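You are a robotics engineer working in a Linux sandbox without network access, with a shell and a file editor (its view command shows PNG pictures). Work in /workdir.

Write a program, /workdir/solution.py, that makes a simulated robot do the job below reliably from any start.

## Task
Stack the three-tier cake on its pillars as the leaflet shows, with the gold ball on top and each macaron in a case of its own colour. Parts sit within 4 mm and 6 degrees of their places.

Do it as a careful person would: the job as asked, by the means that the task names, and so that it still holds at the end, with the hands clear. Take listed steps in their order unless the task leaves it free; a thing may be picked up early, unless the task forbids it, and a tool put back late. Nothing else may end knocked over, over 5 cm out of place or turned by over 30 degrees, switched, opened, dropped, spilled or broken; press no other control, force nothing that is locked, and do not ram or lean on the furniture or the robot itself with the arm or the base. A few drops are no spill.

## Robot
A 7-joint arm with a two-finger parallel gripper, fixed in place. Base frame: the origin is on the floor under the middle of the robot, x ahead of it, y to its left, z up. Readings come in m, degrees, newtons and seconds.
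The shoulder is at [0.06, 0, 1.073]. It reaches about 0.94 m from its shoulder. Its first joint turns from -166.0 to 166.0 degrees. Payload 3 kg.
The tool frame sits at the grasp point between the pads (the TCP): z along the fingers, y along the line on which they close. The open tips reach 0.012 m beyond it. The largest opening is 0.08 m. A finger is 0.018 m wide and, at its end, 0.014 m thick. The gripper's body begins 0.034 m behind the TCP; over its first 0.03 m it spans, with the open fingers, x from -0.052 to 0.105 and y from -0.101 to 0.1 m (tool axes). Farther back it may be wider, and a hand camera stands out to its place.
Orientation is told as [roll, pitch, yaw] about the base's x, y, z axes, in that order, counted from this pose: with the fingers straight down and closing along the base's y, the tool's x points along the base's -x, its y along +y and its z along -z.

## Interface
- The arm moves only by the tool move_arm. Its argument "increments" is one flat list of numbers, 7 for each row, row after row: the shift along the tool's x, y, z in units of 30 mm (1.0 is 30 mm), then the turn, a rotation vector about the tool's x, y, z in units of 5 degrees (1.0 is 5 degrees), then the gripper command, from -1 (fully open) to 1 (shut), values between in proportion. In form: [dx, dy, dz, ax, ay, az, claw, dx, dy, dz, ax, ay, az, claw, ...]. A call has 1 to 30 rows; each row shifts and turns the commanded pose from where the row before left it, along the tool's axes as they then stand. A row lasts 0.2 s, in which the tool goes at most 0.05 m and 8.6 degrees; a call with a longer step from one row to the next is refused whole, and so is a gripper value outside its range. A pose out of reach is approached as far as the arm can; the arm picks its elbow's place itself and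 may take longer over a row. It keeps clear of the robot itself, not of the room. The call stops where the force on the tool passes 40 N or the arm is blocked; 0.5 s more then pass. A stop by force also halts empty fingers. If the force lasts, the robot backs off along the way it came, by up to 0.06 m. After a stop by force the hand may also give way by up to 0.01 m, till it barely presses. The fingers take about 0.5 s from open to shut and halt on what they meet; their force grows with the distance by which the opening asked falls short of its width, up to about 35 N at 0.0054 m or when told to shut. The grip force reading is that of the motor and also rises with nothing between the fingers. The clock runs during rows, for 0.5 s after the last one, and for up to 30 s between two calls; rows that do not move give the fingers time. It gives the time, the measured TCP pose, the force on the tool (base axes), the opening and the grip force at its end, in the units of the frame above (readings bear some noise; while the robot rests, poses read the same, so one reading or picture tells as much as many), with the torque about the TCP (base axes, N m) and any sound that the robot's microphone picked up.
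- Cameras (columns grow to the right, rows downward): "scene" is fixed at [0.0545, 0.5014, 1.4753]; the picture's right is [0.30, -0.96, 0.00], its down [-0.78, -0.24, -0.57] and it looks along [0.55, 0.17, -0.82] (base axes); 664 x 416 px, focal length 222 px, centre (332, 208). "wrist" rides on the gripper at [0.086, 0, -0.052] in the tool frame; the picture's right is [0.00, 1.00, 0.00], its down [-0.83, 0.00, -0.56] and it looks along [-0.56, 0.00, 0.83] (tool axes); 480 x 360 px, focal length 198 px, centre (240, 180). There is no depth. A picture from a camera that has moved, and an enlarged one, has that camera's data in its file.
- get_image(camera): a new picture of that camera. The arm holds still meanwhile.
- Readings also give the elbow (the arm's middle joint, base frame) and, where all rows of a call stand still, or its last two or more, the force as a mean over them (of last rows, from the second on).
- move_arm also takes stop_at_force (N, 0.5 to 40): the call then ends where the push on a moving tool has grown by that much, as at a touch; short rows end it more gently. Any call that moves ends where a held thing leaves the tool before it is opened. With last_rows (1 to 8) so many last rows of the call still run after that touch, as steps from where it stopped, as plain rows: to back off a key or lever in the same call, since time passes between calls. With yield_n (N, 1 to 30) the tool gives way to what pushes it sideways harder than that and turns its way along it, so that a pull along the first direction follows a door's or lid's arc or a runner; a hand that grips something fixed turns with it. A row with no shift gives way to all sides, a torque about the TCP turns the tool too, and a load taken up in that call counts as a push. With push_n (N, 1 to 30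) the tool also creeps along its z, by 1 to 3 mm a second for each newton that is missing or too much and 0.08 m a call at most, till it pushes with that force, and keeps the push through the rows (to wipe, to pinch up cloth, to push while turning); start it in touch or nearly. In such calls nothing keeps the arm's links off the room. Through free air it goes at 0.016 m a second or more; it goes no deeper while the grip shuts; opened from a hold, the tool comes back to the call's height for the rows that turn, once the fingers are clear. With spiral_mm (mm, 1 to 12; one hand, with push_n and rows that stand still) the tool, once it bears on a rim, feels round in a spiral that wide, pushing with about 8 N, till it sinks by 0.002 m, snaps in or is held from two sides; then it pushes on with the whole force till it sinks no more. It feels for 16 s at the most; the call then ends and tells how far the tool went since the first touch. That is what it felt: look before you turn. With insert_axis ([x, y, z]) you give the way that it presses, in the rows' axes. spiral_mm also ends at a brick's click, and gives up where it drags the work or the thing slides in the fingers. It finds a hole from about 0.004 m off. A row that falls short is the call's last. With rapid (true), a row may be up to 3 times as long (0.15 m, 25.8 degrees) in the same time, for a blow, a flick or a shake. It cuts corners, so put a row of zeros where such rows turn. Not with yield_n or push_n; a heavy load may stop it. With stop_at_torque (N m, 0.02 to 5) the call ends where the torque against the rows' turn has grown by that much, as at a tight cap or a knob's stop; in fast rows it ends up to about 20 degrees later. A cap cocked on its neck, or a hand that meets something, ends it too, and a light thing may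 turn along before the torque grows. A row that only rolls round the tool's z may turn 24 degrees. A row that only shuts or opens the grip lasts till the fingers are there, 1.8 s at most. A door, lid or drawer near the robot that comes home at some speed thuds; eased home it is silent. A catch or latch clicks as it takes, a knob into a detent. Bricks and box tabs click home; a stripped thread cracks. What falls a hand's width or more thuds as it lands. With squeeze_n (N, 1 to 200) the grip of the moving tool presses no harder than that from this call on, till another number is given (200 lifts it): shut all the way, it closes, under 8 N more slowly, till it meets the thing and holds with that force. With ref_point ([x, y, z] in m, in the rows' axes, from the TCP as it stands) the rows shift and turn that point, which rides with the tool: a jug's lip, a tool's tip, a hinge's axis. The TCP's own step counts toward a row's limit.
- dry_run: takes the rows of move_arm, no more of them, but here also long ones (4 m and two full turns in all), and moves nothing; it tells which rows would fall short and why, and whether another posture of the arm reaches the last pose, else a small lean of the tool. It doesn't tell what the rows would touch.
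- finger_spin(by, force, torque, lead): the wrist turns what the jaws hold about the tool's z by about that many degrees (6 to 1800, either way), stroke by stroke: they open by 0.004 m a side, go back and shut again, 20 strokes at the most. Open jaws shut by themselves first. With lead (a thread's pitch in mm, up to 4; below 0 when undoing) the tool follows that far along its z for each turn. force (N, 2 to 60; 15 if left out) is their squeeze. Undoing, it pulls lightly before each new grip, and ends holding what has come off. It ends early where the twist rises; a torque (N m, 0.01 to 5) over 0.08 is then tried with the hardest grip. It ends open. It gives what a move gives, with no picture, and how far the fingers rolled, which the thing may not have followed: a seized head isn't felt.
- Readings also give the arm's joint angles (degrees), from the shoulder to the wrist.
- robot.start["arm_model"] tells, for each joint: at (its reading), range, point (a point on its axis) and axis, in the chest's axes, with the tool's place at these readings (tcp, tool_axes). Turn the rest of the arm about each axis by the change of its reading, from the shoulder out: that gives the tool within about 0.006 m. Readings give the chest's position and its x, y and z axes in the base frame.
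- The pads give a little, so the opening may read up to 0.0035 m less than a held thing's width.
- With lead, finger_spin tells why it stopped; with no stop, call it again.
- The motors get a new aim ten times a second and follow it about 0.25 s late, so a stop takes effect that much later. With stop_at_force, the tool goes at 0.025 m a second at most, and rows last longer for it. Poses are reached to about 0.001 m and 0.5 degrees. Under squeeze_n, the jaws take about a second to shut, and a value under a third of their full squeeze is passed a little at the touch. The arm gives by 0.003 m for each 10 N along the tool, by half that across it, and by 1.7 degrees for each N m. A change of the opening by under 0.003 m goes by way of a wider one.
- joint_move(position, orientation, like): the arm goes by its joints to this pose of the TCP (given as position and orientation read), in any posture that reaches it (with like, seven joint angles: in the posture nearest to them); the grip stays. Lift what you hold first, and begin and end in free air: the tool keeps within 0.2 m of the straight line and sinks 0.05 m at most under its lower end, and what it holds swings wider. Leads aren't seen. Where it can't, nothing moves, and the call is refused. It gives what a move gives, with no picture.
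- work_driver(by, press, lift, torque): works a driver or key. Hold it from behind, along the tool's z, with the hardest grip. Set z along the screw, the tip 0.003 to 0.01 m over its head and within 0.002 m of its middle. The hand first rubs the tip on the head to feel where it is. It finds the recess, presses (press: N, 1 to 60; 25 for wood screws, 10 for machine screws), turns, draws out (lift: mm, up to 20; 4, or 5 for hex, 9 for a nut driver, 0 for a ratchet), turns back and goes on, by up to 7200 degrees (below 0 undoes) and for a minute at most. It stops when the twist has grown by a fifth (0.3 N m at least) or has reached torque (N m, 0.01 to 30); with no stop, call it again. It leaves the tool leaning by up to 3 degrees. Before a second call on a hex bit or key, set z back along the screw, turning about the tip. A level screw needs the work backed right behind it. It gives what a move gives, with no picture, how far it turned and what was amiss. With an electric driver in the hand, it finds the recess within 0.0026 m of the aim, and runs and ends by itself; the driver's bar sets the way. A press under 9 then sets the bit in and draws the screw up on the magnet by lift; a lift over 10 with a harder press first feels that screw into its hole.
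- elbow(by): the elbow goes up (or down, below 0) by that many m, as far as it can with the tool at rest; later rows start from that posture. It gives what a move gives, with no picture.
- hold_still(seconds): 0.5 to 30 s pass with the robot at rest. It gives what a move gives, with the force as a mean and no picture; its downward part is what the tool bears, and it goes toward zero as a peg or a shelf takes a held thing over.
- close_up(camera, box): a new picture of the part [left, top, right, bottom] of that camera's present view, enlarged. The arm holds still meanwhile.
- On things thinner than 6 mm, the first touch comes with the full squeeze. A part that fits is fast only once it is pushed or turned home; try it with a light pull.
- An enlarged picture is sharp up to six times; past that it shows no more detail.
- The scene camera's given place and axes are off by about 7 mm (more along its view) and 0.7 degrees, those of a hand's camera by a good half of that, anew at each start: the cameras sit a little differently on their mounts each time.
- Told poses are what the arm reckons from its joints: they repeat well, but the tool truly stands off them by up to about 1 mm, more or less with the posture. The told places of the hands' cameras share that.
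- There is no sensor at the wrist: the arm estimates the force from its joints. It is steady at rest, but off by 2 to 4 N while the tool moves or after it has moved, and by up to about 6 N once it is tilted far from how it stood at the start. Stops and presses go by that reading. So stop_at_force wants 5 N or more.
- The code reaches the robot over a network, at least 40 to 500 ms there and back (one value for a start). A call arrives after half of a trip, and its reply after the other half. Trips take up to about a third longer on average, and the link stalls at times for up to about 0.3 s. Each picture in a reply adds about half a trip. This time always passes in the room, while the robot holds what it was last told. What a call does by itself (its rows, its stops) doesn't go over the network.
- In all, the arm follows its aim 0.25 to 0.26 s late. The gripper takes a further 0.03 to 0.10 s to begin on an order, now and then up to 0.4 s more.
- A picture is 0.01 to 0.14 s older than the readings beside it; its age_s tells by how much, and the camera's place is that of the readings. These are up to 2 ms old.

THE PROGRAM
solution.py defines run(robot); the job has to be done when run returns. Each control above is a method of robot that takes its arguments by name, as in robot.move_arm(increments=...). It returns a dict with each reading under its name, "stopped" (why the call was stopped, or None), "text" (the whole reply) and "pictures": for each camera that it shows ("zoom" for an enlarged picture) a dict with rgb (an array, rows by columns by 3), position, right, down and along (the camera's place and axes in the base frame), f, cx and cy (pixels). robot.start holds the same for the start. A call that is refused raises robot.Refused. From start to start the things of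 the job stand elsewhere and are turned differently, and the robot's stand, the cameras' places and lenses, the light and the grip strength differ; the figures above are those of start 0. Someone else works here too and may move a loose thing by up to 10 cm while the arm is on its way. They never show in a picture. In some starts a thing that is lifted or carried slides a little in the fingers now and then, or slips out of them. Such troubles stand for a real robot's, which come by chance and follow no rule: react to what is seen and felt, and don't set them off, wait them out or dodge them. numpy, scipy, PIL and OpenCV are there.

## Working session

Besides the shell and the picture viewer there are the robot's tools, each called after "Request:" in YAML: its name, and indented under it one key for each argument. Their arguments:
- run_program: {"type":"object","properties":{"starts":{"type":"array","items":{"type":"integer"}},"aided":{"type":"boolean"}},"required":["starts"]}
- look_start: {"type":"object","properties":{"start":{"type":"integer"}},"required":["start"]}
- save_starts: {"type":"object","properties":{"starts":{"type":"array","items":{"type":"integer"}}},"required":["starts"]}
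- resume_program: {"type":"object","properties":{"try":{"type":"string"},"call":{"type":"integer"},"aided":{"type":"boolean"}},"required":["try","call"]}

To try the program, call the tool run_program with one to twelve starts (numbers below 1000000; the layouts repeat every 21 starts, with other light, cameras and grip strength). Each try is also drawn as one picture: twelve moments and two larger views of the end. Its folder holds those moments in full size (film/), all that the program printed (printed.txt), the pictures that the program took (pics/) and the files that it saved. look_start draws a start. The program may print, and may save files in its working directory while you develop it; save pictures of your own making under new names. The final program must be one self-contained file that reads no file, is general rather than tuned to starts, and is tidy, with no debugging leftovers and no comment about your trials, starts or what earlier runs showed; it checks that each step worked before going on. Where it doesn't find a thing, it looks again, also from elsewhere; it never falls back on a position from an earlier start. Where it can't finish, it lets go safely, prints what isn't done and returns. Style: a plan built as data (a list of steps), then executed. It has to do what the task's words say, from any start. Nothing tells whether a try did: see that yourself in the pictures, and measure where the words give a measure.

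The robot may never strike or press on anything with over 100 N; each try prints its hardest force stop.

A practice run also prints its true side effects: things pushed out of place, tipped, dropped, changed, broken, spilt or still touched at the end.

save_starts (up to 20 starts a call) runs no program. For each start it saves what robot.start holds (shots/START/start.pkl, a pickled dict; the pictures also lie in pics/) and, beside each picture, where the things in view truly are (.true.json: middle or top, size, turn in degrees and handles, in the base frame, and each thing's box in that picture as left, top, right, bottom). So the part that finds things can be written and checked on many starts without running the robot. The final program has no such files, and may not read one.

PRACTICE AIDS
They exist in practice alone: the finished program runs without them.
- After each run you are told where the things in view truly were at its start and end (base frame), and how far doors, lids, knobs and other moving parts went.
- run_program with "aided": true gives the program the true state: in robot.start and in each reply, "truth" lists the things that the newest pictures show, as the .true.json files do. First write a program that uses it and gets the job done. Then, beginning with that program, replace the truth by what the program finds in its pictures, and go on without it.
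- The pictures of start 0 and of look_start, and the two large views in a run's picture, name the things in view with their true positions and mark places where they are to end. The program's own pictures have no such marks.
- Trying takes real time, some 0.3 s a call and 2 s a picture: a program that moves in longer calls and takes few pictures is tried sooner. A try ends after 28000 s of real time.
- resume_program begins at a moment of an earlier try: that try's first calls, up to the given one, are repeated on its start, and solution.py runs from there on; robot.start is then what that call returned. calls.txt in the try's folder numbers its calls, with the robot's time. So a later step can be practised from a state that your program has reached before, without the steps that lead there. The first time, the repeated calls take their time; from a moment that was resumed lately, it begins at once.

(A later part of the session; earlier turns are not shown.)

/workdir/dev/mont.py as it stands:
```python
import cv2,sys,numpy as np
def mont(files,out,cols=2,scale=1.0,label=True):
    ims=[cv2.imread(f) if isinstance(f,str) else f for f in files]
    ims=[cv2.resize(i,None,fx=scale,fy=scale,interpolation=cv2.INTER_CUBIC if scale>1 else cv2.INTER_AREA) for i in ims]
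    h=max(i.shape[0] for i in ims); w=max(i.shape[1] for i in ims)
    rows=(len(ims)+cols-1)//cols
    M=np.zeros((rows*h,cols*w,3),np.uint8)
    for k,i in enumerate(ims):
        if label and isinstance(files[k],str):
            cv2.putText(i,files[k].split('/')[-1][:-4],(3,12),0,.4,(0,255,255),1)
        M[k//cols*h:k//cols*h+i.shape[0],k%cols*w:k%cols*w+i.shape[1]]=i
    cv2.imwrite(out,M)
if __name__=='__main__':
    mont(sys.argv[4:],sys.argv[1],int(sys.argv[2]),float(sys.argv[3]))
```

```bash
cd /workdir; wc -l src/*.py; cut -c1-190 runs/010_start3/log.txt
```

```text
  145 src/10_head.py
   73 src/15_solids.py
  262 src/20_vision.py
  216 src/25_models.py
  154 src/30_motion.py
  202 src/40_find.py
   81 src/50_scene.py
  115 src/60_hand.py
  289 src/70_job.py
 1537 total
[37 45s] survey cake [502.4 332.8 740. ] yaw -0.1 lean 0.0 mount [-0.3 -3.6  1.7] loose ['gold', 'midd', 'pink', 'pink', 'pink', 'teal', 'teal', 'teal', 'top ', 'yell', 'yell', 'yell'] racke
[37 45s] == yellow macaron into case 1
[41 63s] remeasure yellow macaron True [1.0, 1.0] err [-1.   0.2  3.4] tilt 0.9/0 (0.1)
[41 63s] choose_grip 6 [712.8  38.6 770.3] r 0.65 twist 26 lean 19 (0.3)
[45 68s] remeasure yellow macaron True [0.95, 0.9] err [-0.6 -0.2  2.1] tilt 4.0/0 (0.1)
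[50 78s] measure_held [0.78, 0.78] open 40.0 in hand [-3.7  0.2 11. ] axis [19.1 -0.7] err [-0.5 -0.1  1.1] tilt 4.7/0 (0.1)
[53 82s] measure_held [0.93, 0.93] open 40.0 in hand [-4.8  0.2 11.5] axis [20.4 -1.1] err [-0.1  0.4  0.1] tilt 1.4/5 (0.1)
[54 82s] track 0.88 moved [-0.7  0.2 -0.8] 0.0 (0.2)
[56 87s] lower True off [ 0.5 -0.2  0.2] F [ 1.3 -0.1  3.1] hand [615.  363.  776.7] r 0.66 twist -18 lean 20 (0.0)
[63 95s] check 0.67 off seat [-0.4 -0.3  0.5] err [-0.7 -0.2  1.6] tilt 0.6/0 (0.3)
[63 95s] == pink macaron into case 2
[67 100s] remeasure pink macaron True [1.0, 1.0] err [-0.4  1.   1.7] tilt 0.3/0 (0.1)
[67 100s] choose_grip 6 [734.6 -73.1 763.5] r 0.68 twist 6 lean 20 (0.2)
[71 105s] remeasure pink macaron True [0.92, 0.9] err [-0.4  0.7  0.8] tilt 4.7/0 (0.1)
[76 113s] measure_held [0.89, 0.89] open 40.0 in hand [-2.6  0.3  9.4] axis [20.9 -0.1] err [-0.2  0.7 -0.3] tilt 3.7/0 (0.1)
[79 119s] measure_held [0.83, 0.83] open 40.0 in hand [-2.5 -0.7  9.9] axis [21.1 -0.1] err [ 0.1 -0.3 -0.1] tilt 0.2/4 (0.1)
[80 119s] track 0.89 moved [-0.2 -1.1 -0.6] 0.0 (0.1)
[82 123s] lower True off [ 0.6  0.8 -0.1] F [-0.7 -0.3  2.6] hand [532.9 447.3 774.1] r 0.65 twist 31 lean 21 (0.0)
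[89 131s] check 0.64 off seat [ 1.1 -0.2  0.1] err [ 1.  -1.1  1.1] tilt 0.9/0 (0.3)
[89 131s] == teal macaron into case 3
[93 136s] remeasure teal macaron True [1.0, 1.0] err [ 0.6 -0.3  1.9] tilt 1.7/0 (0.1)
[93 136s] choose_grip 6 [596.1 130.8 768.7] r 0.55 twist 62 lean 21 (0.3)
[97 140s] remeasure teal macaron True [0.98, 0.96] err [ 0.6 -0.2  1.1] tilt 3.1/0 (0.1)
[102 149s] measure_held [0.96, 0.96] open 40.3 in hand [-2.8 -0.7 10. ] axis [19.2  1. ] err [ 0.3 -1.  -0.1] tilt 4.0/0 (0.1)
[105 154s] measure_held [0.99, 0.99] open 40.3 in hand [-2.8 -1.2 10.7] axis [20.3  1.6] err [ 0.6  0.8 -0.6] tilt 1.3/4 (0.2)
[106 154s] track 0.9 moved [ 0.2 -0.3 -1.2] 0.0 (0.1)
[108 158s] lower True off [-0.5  0.  -0.5] F [ 0.2 -0.1  1.7] hand [418.  415.6 774.5] r 0.55 twist 86 lean 20 (0.0)
[115 165s] check 0.52 off seat [-0.4 -1.1 -1.3] err [ 0.2 -0.2 -0.3] tilt 0.3/0 (0.3)
[115 165s] == yellow macaron into case 4
[119 171s] remeasure yellow macaron True [1.0, 1.0] err [ 0.8 -1.1  2. ] tilt 9.0/20 (0.1)
[119 171s] choose_grip 6 [782.7  53.1 766.7] r 0.72 twist 70 lean 19 (0.3)
[123 177s] remeasure yellow macaron True [0.64, 0.54] err [ 0.9 -1.3  3.3] tilt 8.0/20 (0.1)
[128 186s] measure_held [0.48, 0.76] open 40.3 in hand [-2.8 -0.5 14.5] axis [-28.6  -3.5] err [ 1.5  4.  -1.2] tilt 15.0/16 (0.1)
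[128 186s] TROUBLE NoWay there is no clear way to the next pose
[131 190s] == yellow macaron into case 4
[135 193s] remeasure yellow macaron False [0.0, 0.0] err [57.9 26.4 -2.9] tilt 1.5/14 (0.0)
[139 197s] remeasure yellow macaron True [0.99, 0.94] err [ 0.6 -0.8  1.6] tilt 11.1/14 (0.1)
[139 197s] choose_grip 6 [791.6  53.9 765.4] r 0.73 twist 25 lean 1 (0.2)
[143 204s] remeasure yellow macaron True [0.86, 0.99] err [ 0.1  0.3 -1.5] tilt 16.7/14 (0.1)
[148 213s] measure_held [0.82, 0.82] open 40.3 in hand [0.2 0.2 9.2] axis [-9.4 -0.1] err [ 0.2  1.1 -1.9] tilt 16.1/14 (0.1)
[151 218s] measure_held [0.77, 0.77] open 40.0 in hand [-0.5  0.4  9.9] axis [-9.  -0.1] err [ 2.1  0.5 -1.5] tilt 0.3/2 (0.1)
[152 218s] track 0.88 moved [ 0.2 -0.3 -1.1] 0.1 (0.1)
[154 222s] lower True off [ 0.1 -0.  -0.7] F [-0.2  2.1  1. ] hand [387.6 301.7 773. ] r 0.45 twist -43 lean 9 (0.0)
[161 230s] check 0.41 off seat [-1.6 -1.  -0.1] err [-0.5 -0.4  0.9] tilt 1.1/0 (0.3)
[161 230s] == pink macaron into case 5
[165 235s] remeasure pink macaron True [1.0, 1.0] err [ 331.6 -458.7  -10.4] tilt 0.9/0 (0.1)
[165 235s] choose_grip 6 [863.9 -11.1 763.4] r 0.80 twist 136 lean 19 (0.3)
[169 240s] remeasure pink macaron True [0.97, 0.94] err [ 331.6 -458.3  -11.4] tilt 2.2/0 (0.1)
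[174 249s] measure_held [0.95, 0.94] open 40.3 in hand [-3.8 -1.  11.5] axis [19.2 -0.2] err [ 332.2 -457.7   31.9] tilt 3.3/0 (0.1)
[178 257s] measure_held [0.95, 0.95] open 40.3 in hand [-3.6  0.5 11.4] axis [19.7  0.2] err [ -59.9 -227.3   96.8] tilt 0.4/0 (0.1)
[179 257s] track 0.9 moved [ 0.1 -0.  -0.6] -0.0 (0.1)
[181 262s]    stopped: stopped in row 5: the force on the tool changed by as much as was asked; the commanded pose now lies on the ro [0.5, 1.8, 0.5]
[181 262s] lower True off [-0.2  0.3 -0.4] F [0.5 1.8 0.5] hand [471.2 219.4 776. ] r 0.47 twist -118 lean 20 (0.0)
[188 270s] check 0.69 off seat [-1.4  3.1  4.2] err [ -62.4 -224.4    5.2] tilt 0.4/0 (0.3)
[188 270s] == teal macaron into case 6
[192 274s] remeasure teal macaron True [1.0, 1.0] err [0.8 1.8 1.8] tilt 1.9/0 (0.1)
[192 274s] choose_grip 6 [660.2  -1.5 768.6] r 0.60 twist -76 lean 22 (0.3)
[196 278s] remeasure teal macaron True [0.97, 0.94] err [0.6 1.5 0.7] tilt 2.5/0 (0.2)
[201 287s] measure_held [0.96, 0.96] open 40.0 in hand [-4.1  0.6 10.6] axis [18.6 -0.1] err [-0.   0.6 -1.2] tilt 3.8/0 (0.1)
[204 291s] measure_held [0.95, 0.95] open 40.0 in hand [-4.3  0.6 10.4] axis [19.4  0.2] err [-0.2  0.9 -1.2] tilt 0.7/4 (0.1)
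[205 291s] track 0.86 moved [-0.1  0.3 -1.1] -0.0 (0.1)
[207 295s] lower True off [ 0.2 -0.3 -0. ] F [0.1 0.6 2.1] hand [584.4 249.9 775.2] r 0.58 twist -70 lean 19 (0.0)
[214 303s] check 0.79 off seat [0.9 1.4 0. ] err [0.2 1.2 1. ] tilt 0.8/0 (0.3)
[214 303s] == long pillar 1 into the bottom tier
[218 306s] remeasure long pillar True [0.94, 0.9] err [ 0.1  1.7 -1. ] tilt 0.6/0 (0.1)
[218 306s] choose_grip 6 [755.2 246.3 839. ] r 0.74 twist -76 lean 1 (0.3)
[222 311s] remeasure long pillar True [0.91, 0.89] err [ 0.2  1.1 -0.9] tilt 0.0/0 (0.1)
[227 320s] measure_held [0.88, 0.89] open 15.5 in hand [ 1.8  0.5 37.2] axis [2.1 0.5] err [-0.3  2.7  0.8] tilt 2.1/1 (0.1)
[230 323s] measure_held [0.92, 0.88] open 15.5 in hand [ 1.2  0.6 37.5] axis [1.6 0.4] err [-0.7  1.6 -0.2] tilt 0.4/2 (0.1)
[231 323s] track 0.91 moved [-0.2 -0.1 -1.3] -0.0 (0.2)
[233 330s]    stopped: stopped in row 16: the force on the tool changed by as much as was asked; the commanded pose now lies on the r [-0.9, 0.2, 1.6]
[233 330s] lower True off [-0.3  1.5  1.6] F [-0.9  0.2  1.6] hand [549.3 331.8 844.8] r 0.59 twist -79 lean 2 (0.0)
[240 337s] check 0.93 off seat [-1.2  1.9 -0.7] err [-0.1  1.7 -0.7] tilt 1.1/0 (0.3)
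[240 337s] == long pillar 2 into the bottom tier
[244 341s] remeasure long pillar True [0.93, 0.91] err [-0.3  1.5 -1.6] tilt 0.7/0 (0.1)
[244 341s] choose_grip 6 [788.8 215.  838.4] r 0.76 twist -73 lean 1 (0.3)
[248 346s] remeasure long pillar True [0.92, 0.91] err [-0.3  1.3 -0.5] tilt 0.1/0 (0.2)
[253 355s] measure_held [0.95, 0.95] open 15.5 in hand [ 1.6  0.4 37.5] axis [1.9 0.1] err [-1.   2.2  0.6] tilt 1.8/0 (0.1)
[256 360s] measure_held [0.87, 0.83] open 15.5 in hand [ 1.2  0.5 37.7] axis [1.8 0.1] err [-1.2  1.3  0.8] tilt 0.3/2 (0.1)
[257 360s] track 0.84 moved [ 0.2 -0.3 -1.4] 0.0 (0.2)
[259 366s]    stopped: stopped in row 16: the force on the tool changed by as much as was asked; the commanded pose now lies on the r [-1.6, 1.3, 0.2]
[259 366s] lower False off [-1.2  0.6  4.3] F [-1.6  1.3  0.2] hand [503.1 378.4 847.6] r 0.58 twist -70 lean 2 (0.0)
[261 369s] measure_held [0.92, 0.86] open 15.2 in hand [ 1.5  0.6 38. ] axis [ 0.6 -0. ] err [-0.5  0.8 -0.2] tilt 1.3/3 (0.1)
[262 369s] track 0.84 moved [ 0.4 -0.3 -1.6] 0.0 (0.2)
[264 375s]    stopped: stopped in row 16: the force on the tool changed by as much as was asked; the commanded pose now lies on the r [-0.4, 0.0, 1.8]
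[264 375s] lower True off [-0.9  0.9  1.7] F [-0.4  0.   1.8] hand [502.9 378.4 845.2] r 0.58 twist -71 lean 1 (0.0)
[271 383s] check 0.88 off seat [-1.9  0.7 -0. ] err [-1.5  1.3  0. ] tilt 0.5/0 (0.3)
[271 383s] == long pillar 3 into the bottom tier
[275 387s] remeasure long pillar True [0.95, 0.94] err [-0.   1.4 -1.1] tilt 1.1/0 (0.1)
[275 387s] choose_grip 6 [822.5 183.9 838.9] r 0.78 twist -56 lean 1 (0.3)
[279 392s] remeasure long pillar True [0.92, 0.9] err [ 0.2  1.1 -0.8] tilt 0.5/0 (0.1)
[284 400s] measure_held [0.95, 0.95] open 15.5 in hand [ 0.3  0.5 38.2] axis [ 1.8 -0. ] err [-0.7  1.2  0.1] tilt 1.2/0 (0.1)
[287 405s] measure_held [0.91, 0.88] open 15.5 in hand [ 1.   0.3 38.1] axis [2.5 0.1] err [-2.   0.5  0.4] tilt 0.9/1 (0.1)
[288 405s] track 0.85 moved [ 0.5 -0.1 -1.3] 0.0 (0.2)
[290 410s]    stopped: stopped in row 11: the force on the tool changed by as much as was asked; the commanded pose now lies on the r [-0.4, 0.5, -1.2]
[290 410s] lower False off [-0.9 -0.6 28. ] F [-0.4  0.5 -1.2] hand [458.  332.1 871.8] r 0.52 twist -40 lean 3 (0.0)
[292 412s] measure_held [0.92, 0.8] open 15.5 in hand [ 1.9  0.7 37.8] axis [ 1.7 -0.2] err [-1.9  0.6  0.5] tilt 1.0/3 (0.2)
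[293 412s] track 0.85 moved [ 0.3  0.  -1.1] 0.0 (0.3)
[295 418s]    stopped: stopped in row 10: the force on the tool changed by as much as was asked; the commanded pose now lies on the r [1.4, 0.4, -0.9]
[295 418s] lower False off [-0.1  0.1 32.3] F [ 1.4  0.4 -0.9] hand [458.7 331.9 875.9] r 0.52 twist -40 lean 2 (0.0)
[297 420s] measure_held [0.92, 0.89] open 15.5 in hand [ 2.4  0.7 38.1] axis [ 0.7 -0.1] err [-2.2  0.7  0. ] tilt 1.2/3 (0.2)
[298 420s] track 0.84 moved [ 0.4  0.2 -1.4] 0.1 (0.2)
[300 425s]    stopped: stopped in row 10: the force on the tool changed by as much as was asked; the commanded pose now lies on the r [0.1, -1.2, 0.4]
[300 425s] lower False off [-0.4  0.  32.7] F [ 0.1 -1.2  0.4] hand [458.7 332.5 876.4] r 0.52 twist -40 lean 1 (0.0)
[301 427s] TROUBLE Trouble it doesn't go into its seat
[304 432s] == long pillar 3 into the bottom tier
[308 436s] remeasure long pillar True [0.94, 0.93] err [-0.1  0.5 -1. ] tilt 0.4/0 (0.1)
[308 436s] choose_grip 6 [855.4 152.3 840.4] r 0.81 twist -8 lean 15 (0.3)
[312 441s] remeasure long pillar True [0.92, 0.91] err [ 0.7  0.1 -1. ] tilt 0.2/0 (0.2)
[317 450s] measure_held [0.95, 0.94] open 15.5 in hand [11.6  0.4 39.8] axis [-14.5   0.2] err [-0.4  1.2 -1.6] tilt 0.7/0 (0.1)
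[320 455s] measure_held [0.85, 0.84] open 15.5 in hand [11.3 -0.2 40. ] axis [-17.7   0.6] err [ -1.2   0.9 -16.5] tilt 2.7/1 (0.1)
[321 455s] track 0.77 moved [ 0.5 -0.2 -1.4] 0.1 (0.2)
[322 457s]    stopped: stopped in row 5: the force on the tool passed its limit at 55 N (the readings are from after the stop); the c [-0.1, 1.4, 4.3]
[322 457s] lower TROUBLE Trouble the arm was stopped: stopped in row 5: the force on the tool passed its limit at 55 N (the readings are from after the stop); the commanded pose is now the m
[322 457s] TROUBLE Trouble the arm was stopped: stopped in row 5: the force on the tool passed its limit at 55 N (the readings are from after the stop); the commanded pose is now the measure
[325 463s] == long pillar 3 into the bottom tier
[361 520s] TROUBLE Trouble no long pillar is in sight
[364 527s] end real 594 cpu 69
```

View /workdir/runs/010_start3/film.png

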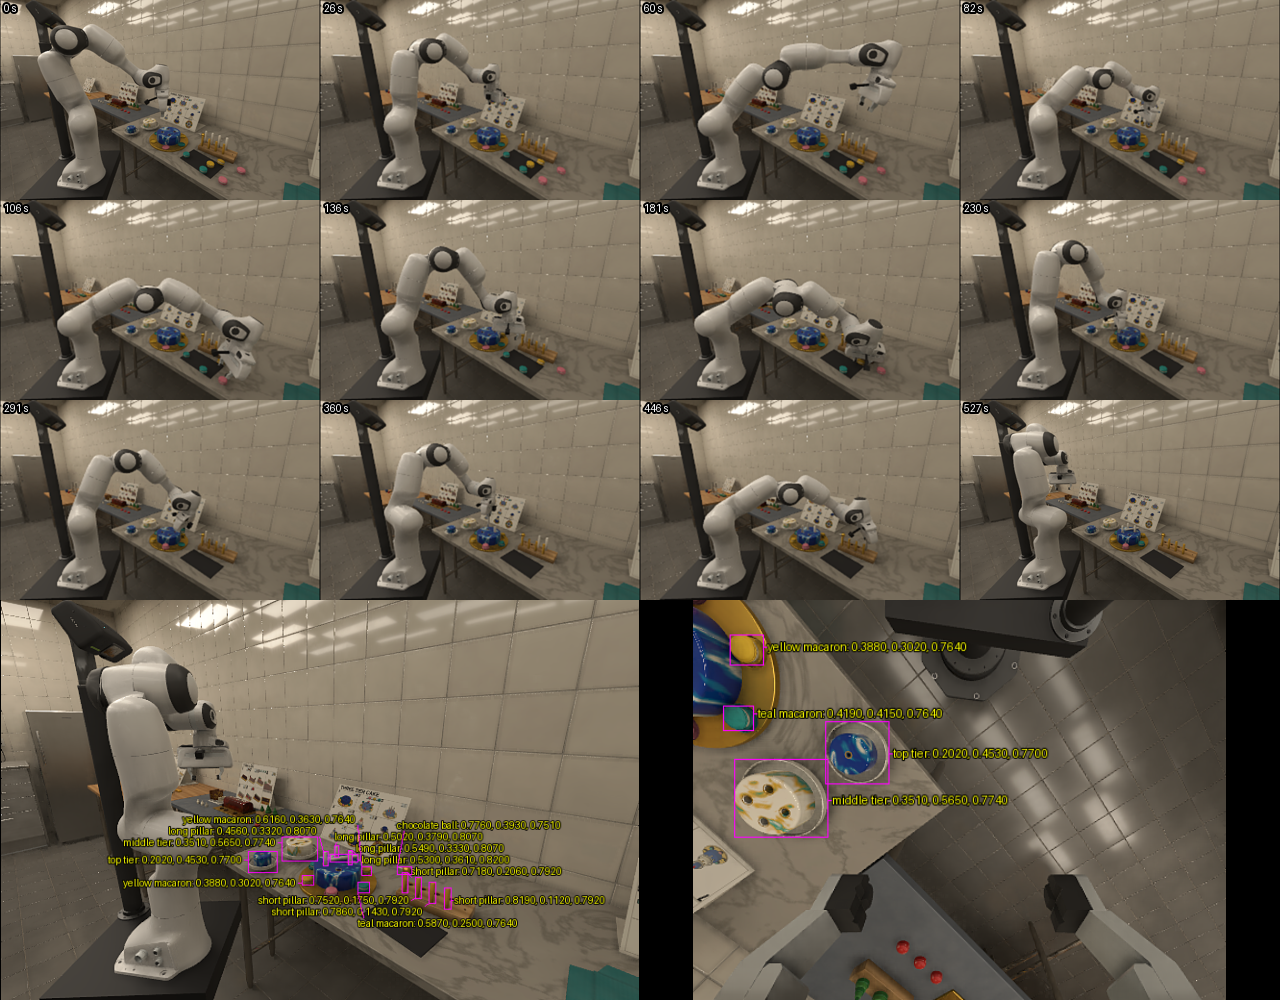

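```bash
cd /workdir; ls runs/010_start3/pics | head -20 | tr '\n' ' '; ls runs/010_start3/pics/*.png | xargs -n1 basename | sed -n '1,36p' | tr '\n' ' '; python3 dev/mont.py /tmp/m.png 4 1.0 runs/010_start3/pics/{041,045,050,053,054,063,119,123,227,230,231,240}_zoom.png
```

```text
000_scene.json 000_scene.png 000_wrist.json 000_wrist.png 003_wrist.json 003_wrist.png 004_zoom.json 004_zoom.png 008_zoom.json 008_zoom.png 011_zoom.json 011_zoom.png 015_zoom.json 015_zoom.png 019_zoom.json 019_zoom.png 022_zoom.json 022_zoom.png 026_zoom.json 026_zoom.png 000_scene.png 000_wrist.png 003_wrist.png 004_zoom.png 008_zoom.png 011_zoom.png 015_zoom.png 019_zoom.png 022_zoom.png 026_zoom.png 030_wrist.png 033_wrist.png 037_wrist.png 040_wrist.png 044_wrist.png 048_wrist.png 049_zoom.png 054_zoom.png 061_zoom.png 065_zoom.png 066_zoom.png 077_zoom.png 081_wrist.png 082_zoom.png 086_zoom.png 093_zoom.png 096_zoom.png 097_zoom.png 108_zoom.png 112_wrist.png 113_zoom.png 117_zoom.png 123_zoom.png 127_zoom.png 128_zoom.png 138_zoom.png [ WARN:0@0.033] global loadsave.cpp:275 findDecoder imread_('runs/010_start3/pics/041_zoom.png'): can't open/read file: check file path/integrity
[ WARN:0@0.033] global loadsave.cpp:275 findDecoder imread_('runs/010_start3/pics/045_zoom.png'): can't open/read file: check file path/integrity
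[ WARN:0@0.033] global loadsave.cpp:275 findDecoder imread_('runs/010_start3/pics/050_zoom.png'): can't open/read file: check file path/integrity
[ WARN:0@0.033] global loadsave.cpp:275 findDecoder imread_('runs/010_start3/pics/053_zoom.png'): can't open/read file: check file path/integrity
[ WARN:0@0.042] global loadsave.cpp:275 findDecoder imread_('runs/010_start3/pics/063_zoom.png'): can't open/read file: check file path/integrity
[ WARN:0@0.042] global loadsave.cpp:275 findDecoder imread_('runs/010_start3/pics/119_zoom.png'): can't open/read file: check file path/integrity
[ WARN:0@0.056] global loadsave.cpp:275 findDecoder imread_('runs/010_start3/pics/227_zoom.png'): can't open/read file: check file path/integrity
[ WARN:0@0.056] global loadsave.cpp:275 findDecoder imread_('runs/010_start3/pics/230_zoom.png'): can't open/read file: check file path/integrity
[ WARN:0@0.056] global loadsave.cpp:275 findDecoder imread_('runs/010_start3/pics/231_zoom.png'): can't open/read file: check file path/integrity
[ WARN:0@0.056] global loadsave.cpp:275 findDecoder imread_('runs/010_start3/pics/240_zoom.png'): can't open/read file: check file path/integrity
Traceback (most recent call last):
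  File "/workdir/dev/mont.py", line 14, in <module>
    mont(sys.argv[4:],sys.argv[1],int(sys.argv[2]),float(sys.argv[3]))
    ~~~~^^^^^^^^^^^^^^^^^^^^^^^^^^^^^^^^^^^^^^^^^^^^^^^^^^^^^^^^^^^^^^
  File "/workdir/dev/mont.py", line 4, in mont
    ims=[cv2.resize(i,None,fx=scale,fy=scale,interpolation=cv2.INTER_CUBIC if scale>1 else cv2.INTER_AREA) for i in ims]
         ~~~~~~~~~~^^^^^^^^^^^^^^^^^^^^^^^^^^^^^^^^^^^^^^^^^^^^^^^^^^^^^^^^^^^^^^^^^^^^^^^^^^^^^^^^^^^^^^^
cv2.error: OpenCV(4.12.0) /io/opencv/modules/imgproc/src/resize.cpp:4208: error: (-215:Assertion failed) !ssize.empty() in function 'resize'
```

View /tmp/m.png

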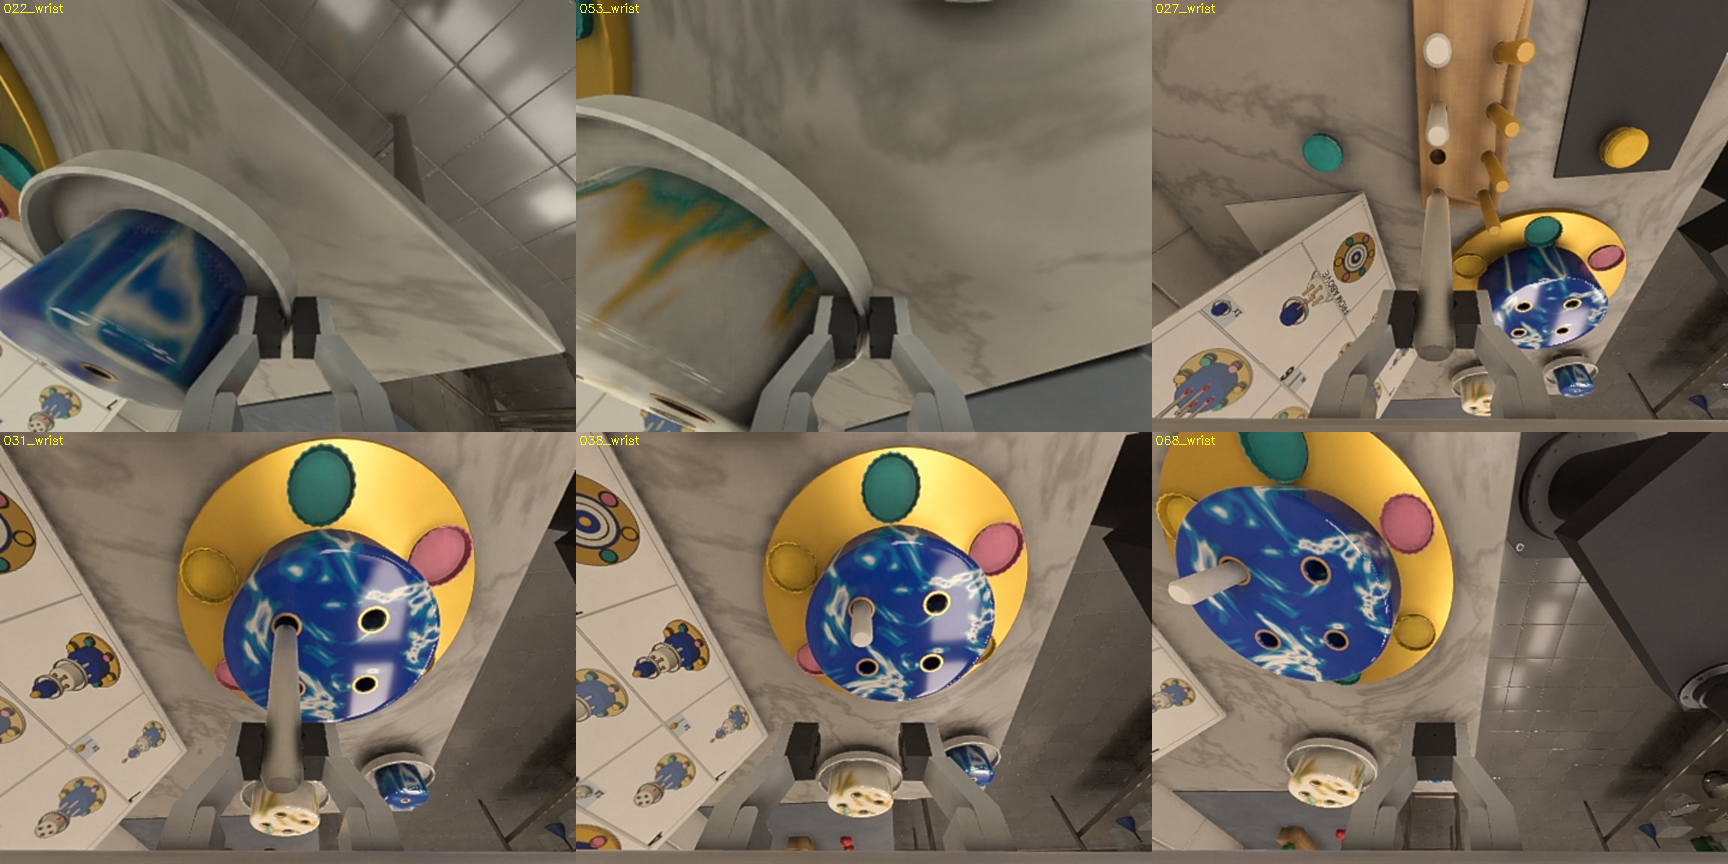

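```bash
cd /workdir; wc -l src/*.py dev/*; nproc; free -g
```

```text
  145 src/10_head.py
   73 src/15_solids.py
  262 src/20_vision.py
  216 src/25_models.py
  154 src/30_motion.py
  202 src/40_find.py
   81 src/50_scene.py
  115 src/60_hand.py
  289 src/70_job.py
   35 dev/ba.py
   60 dev/base.py
    3 dev/build.sh
    5 dev/cals.pkl
   28 dev/collect.py
   41 dev/dims.py
   28 dev/dims2.py
   14 dev/mont.py
   18 dev/off.py
   29 dev/t_cal.py
   65 dev/trailer.py
   17 dev/util.py
 1880 total
2
               total        used        free      shared  buff/cache   available
Mem:               3           0           3           0           0           3
Swap:              0           0           0
```

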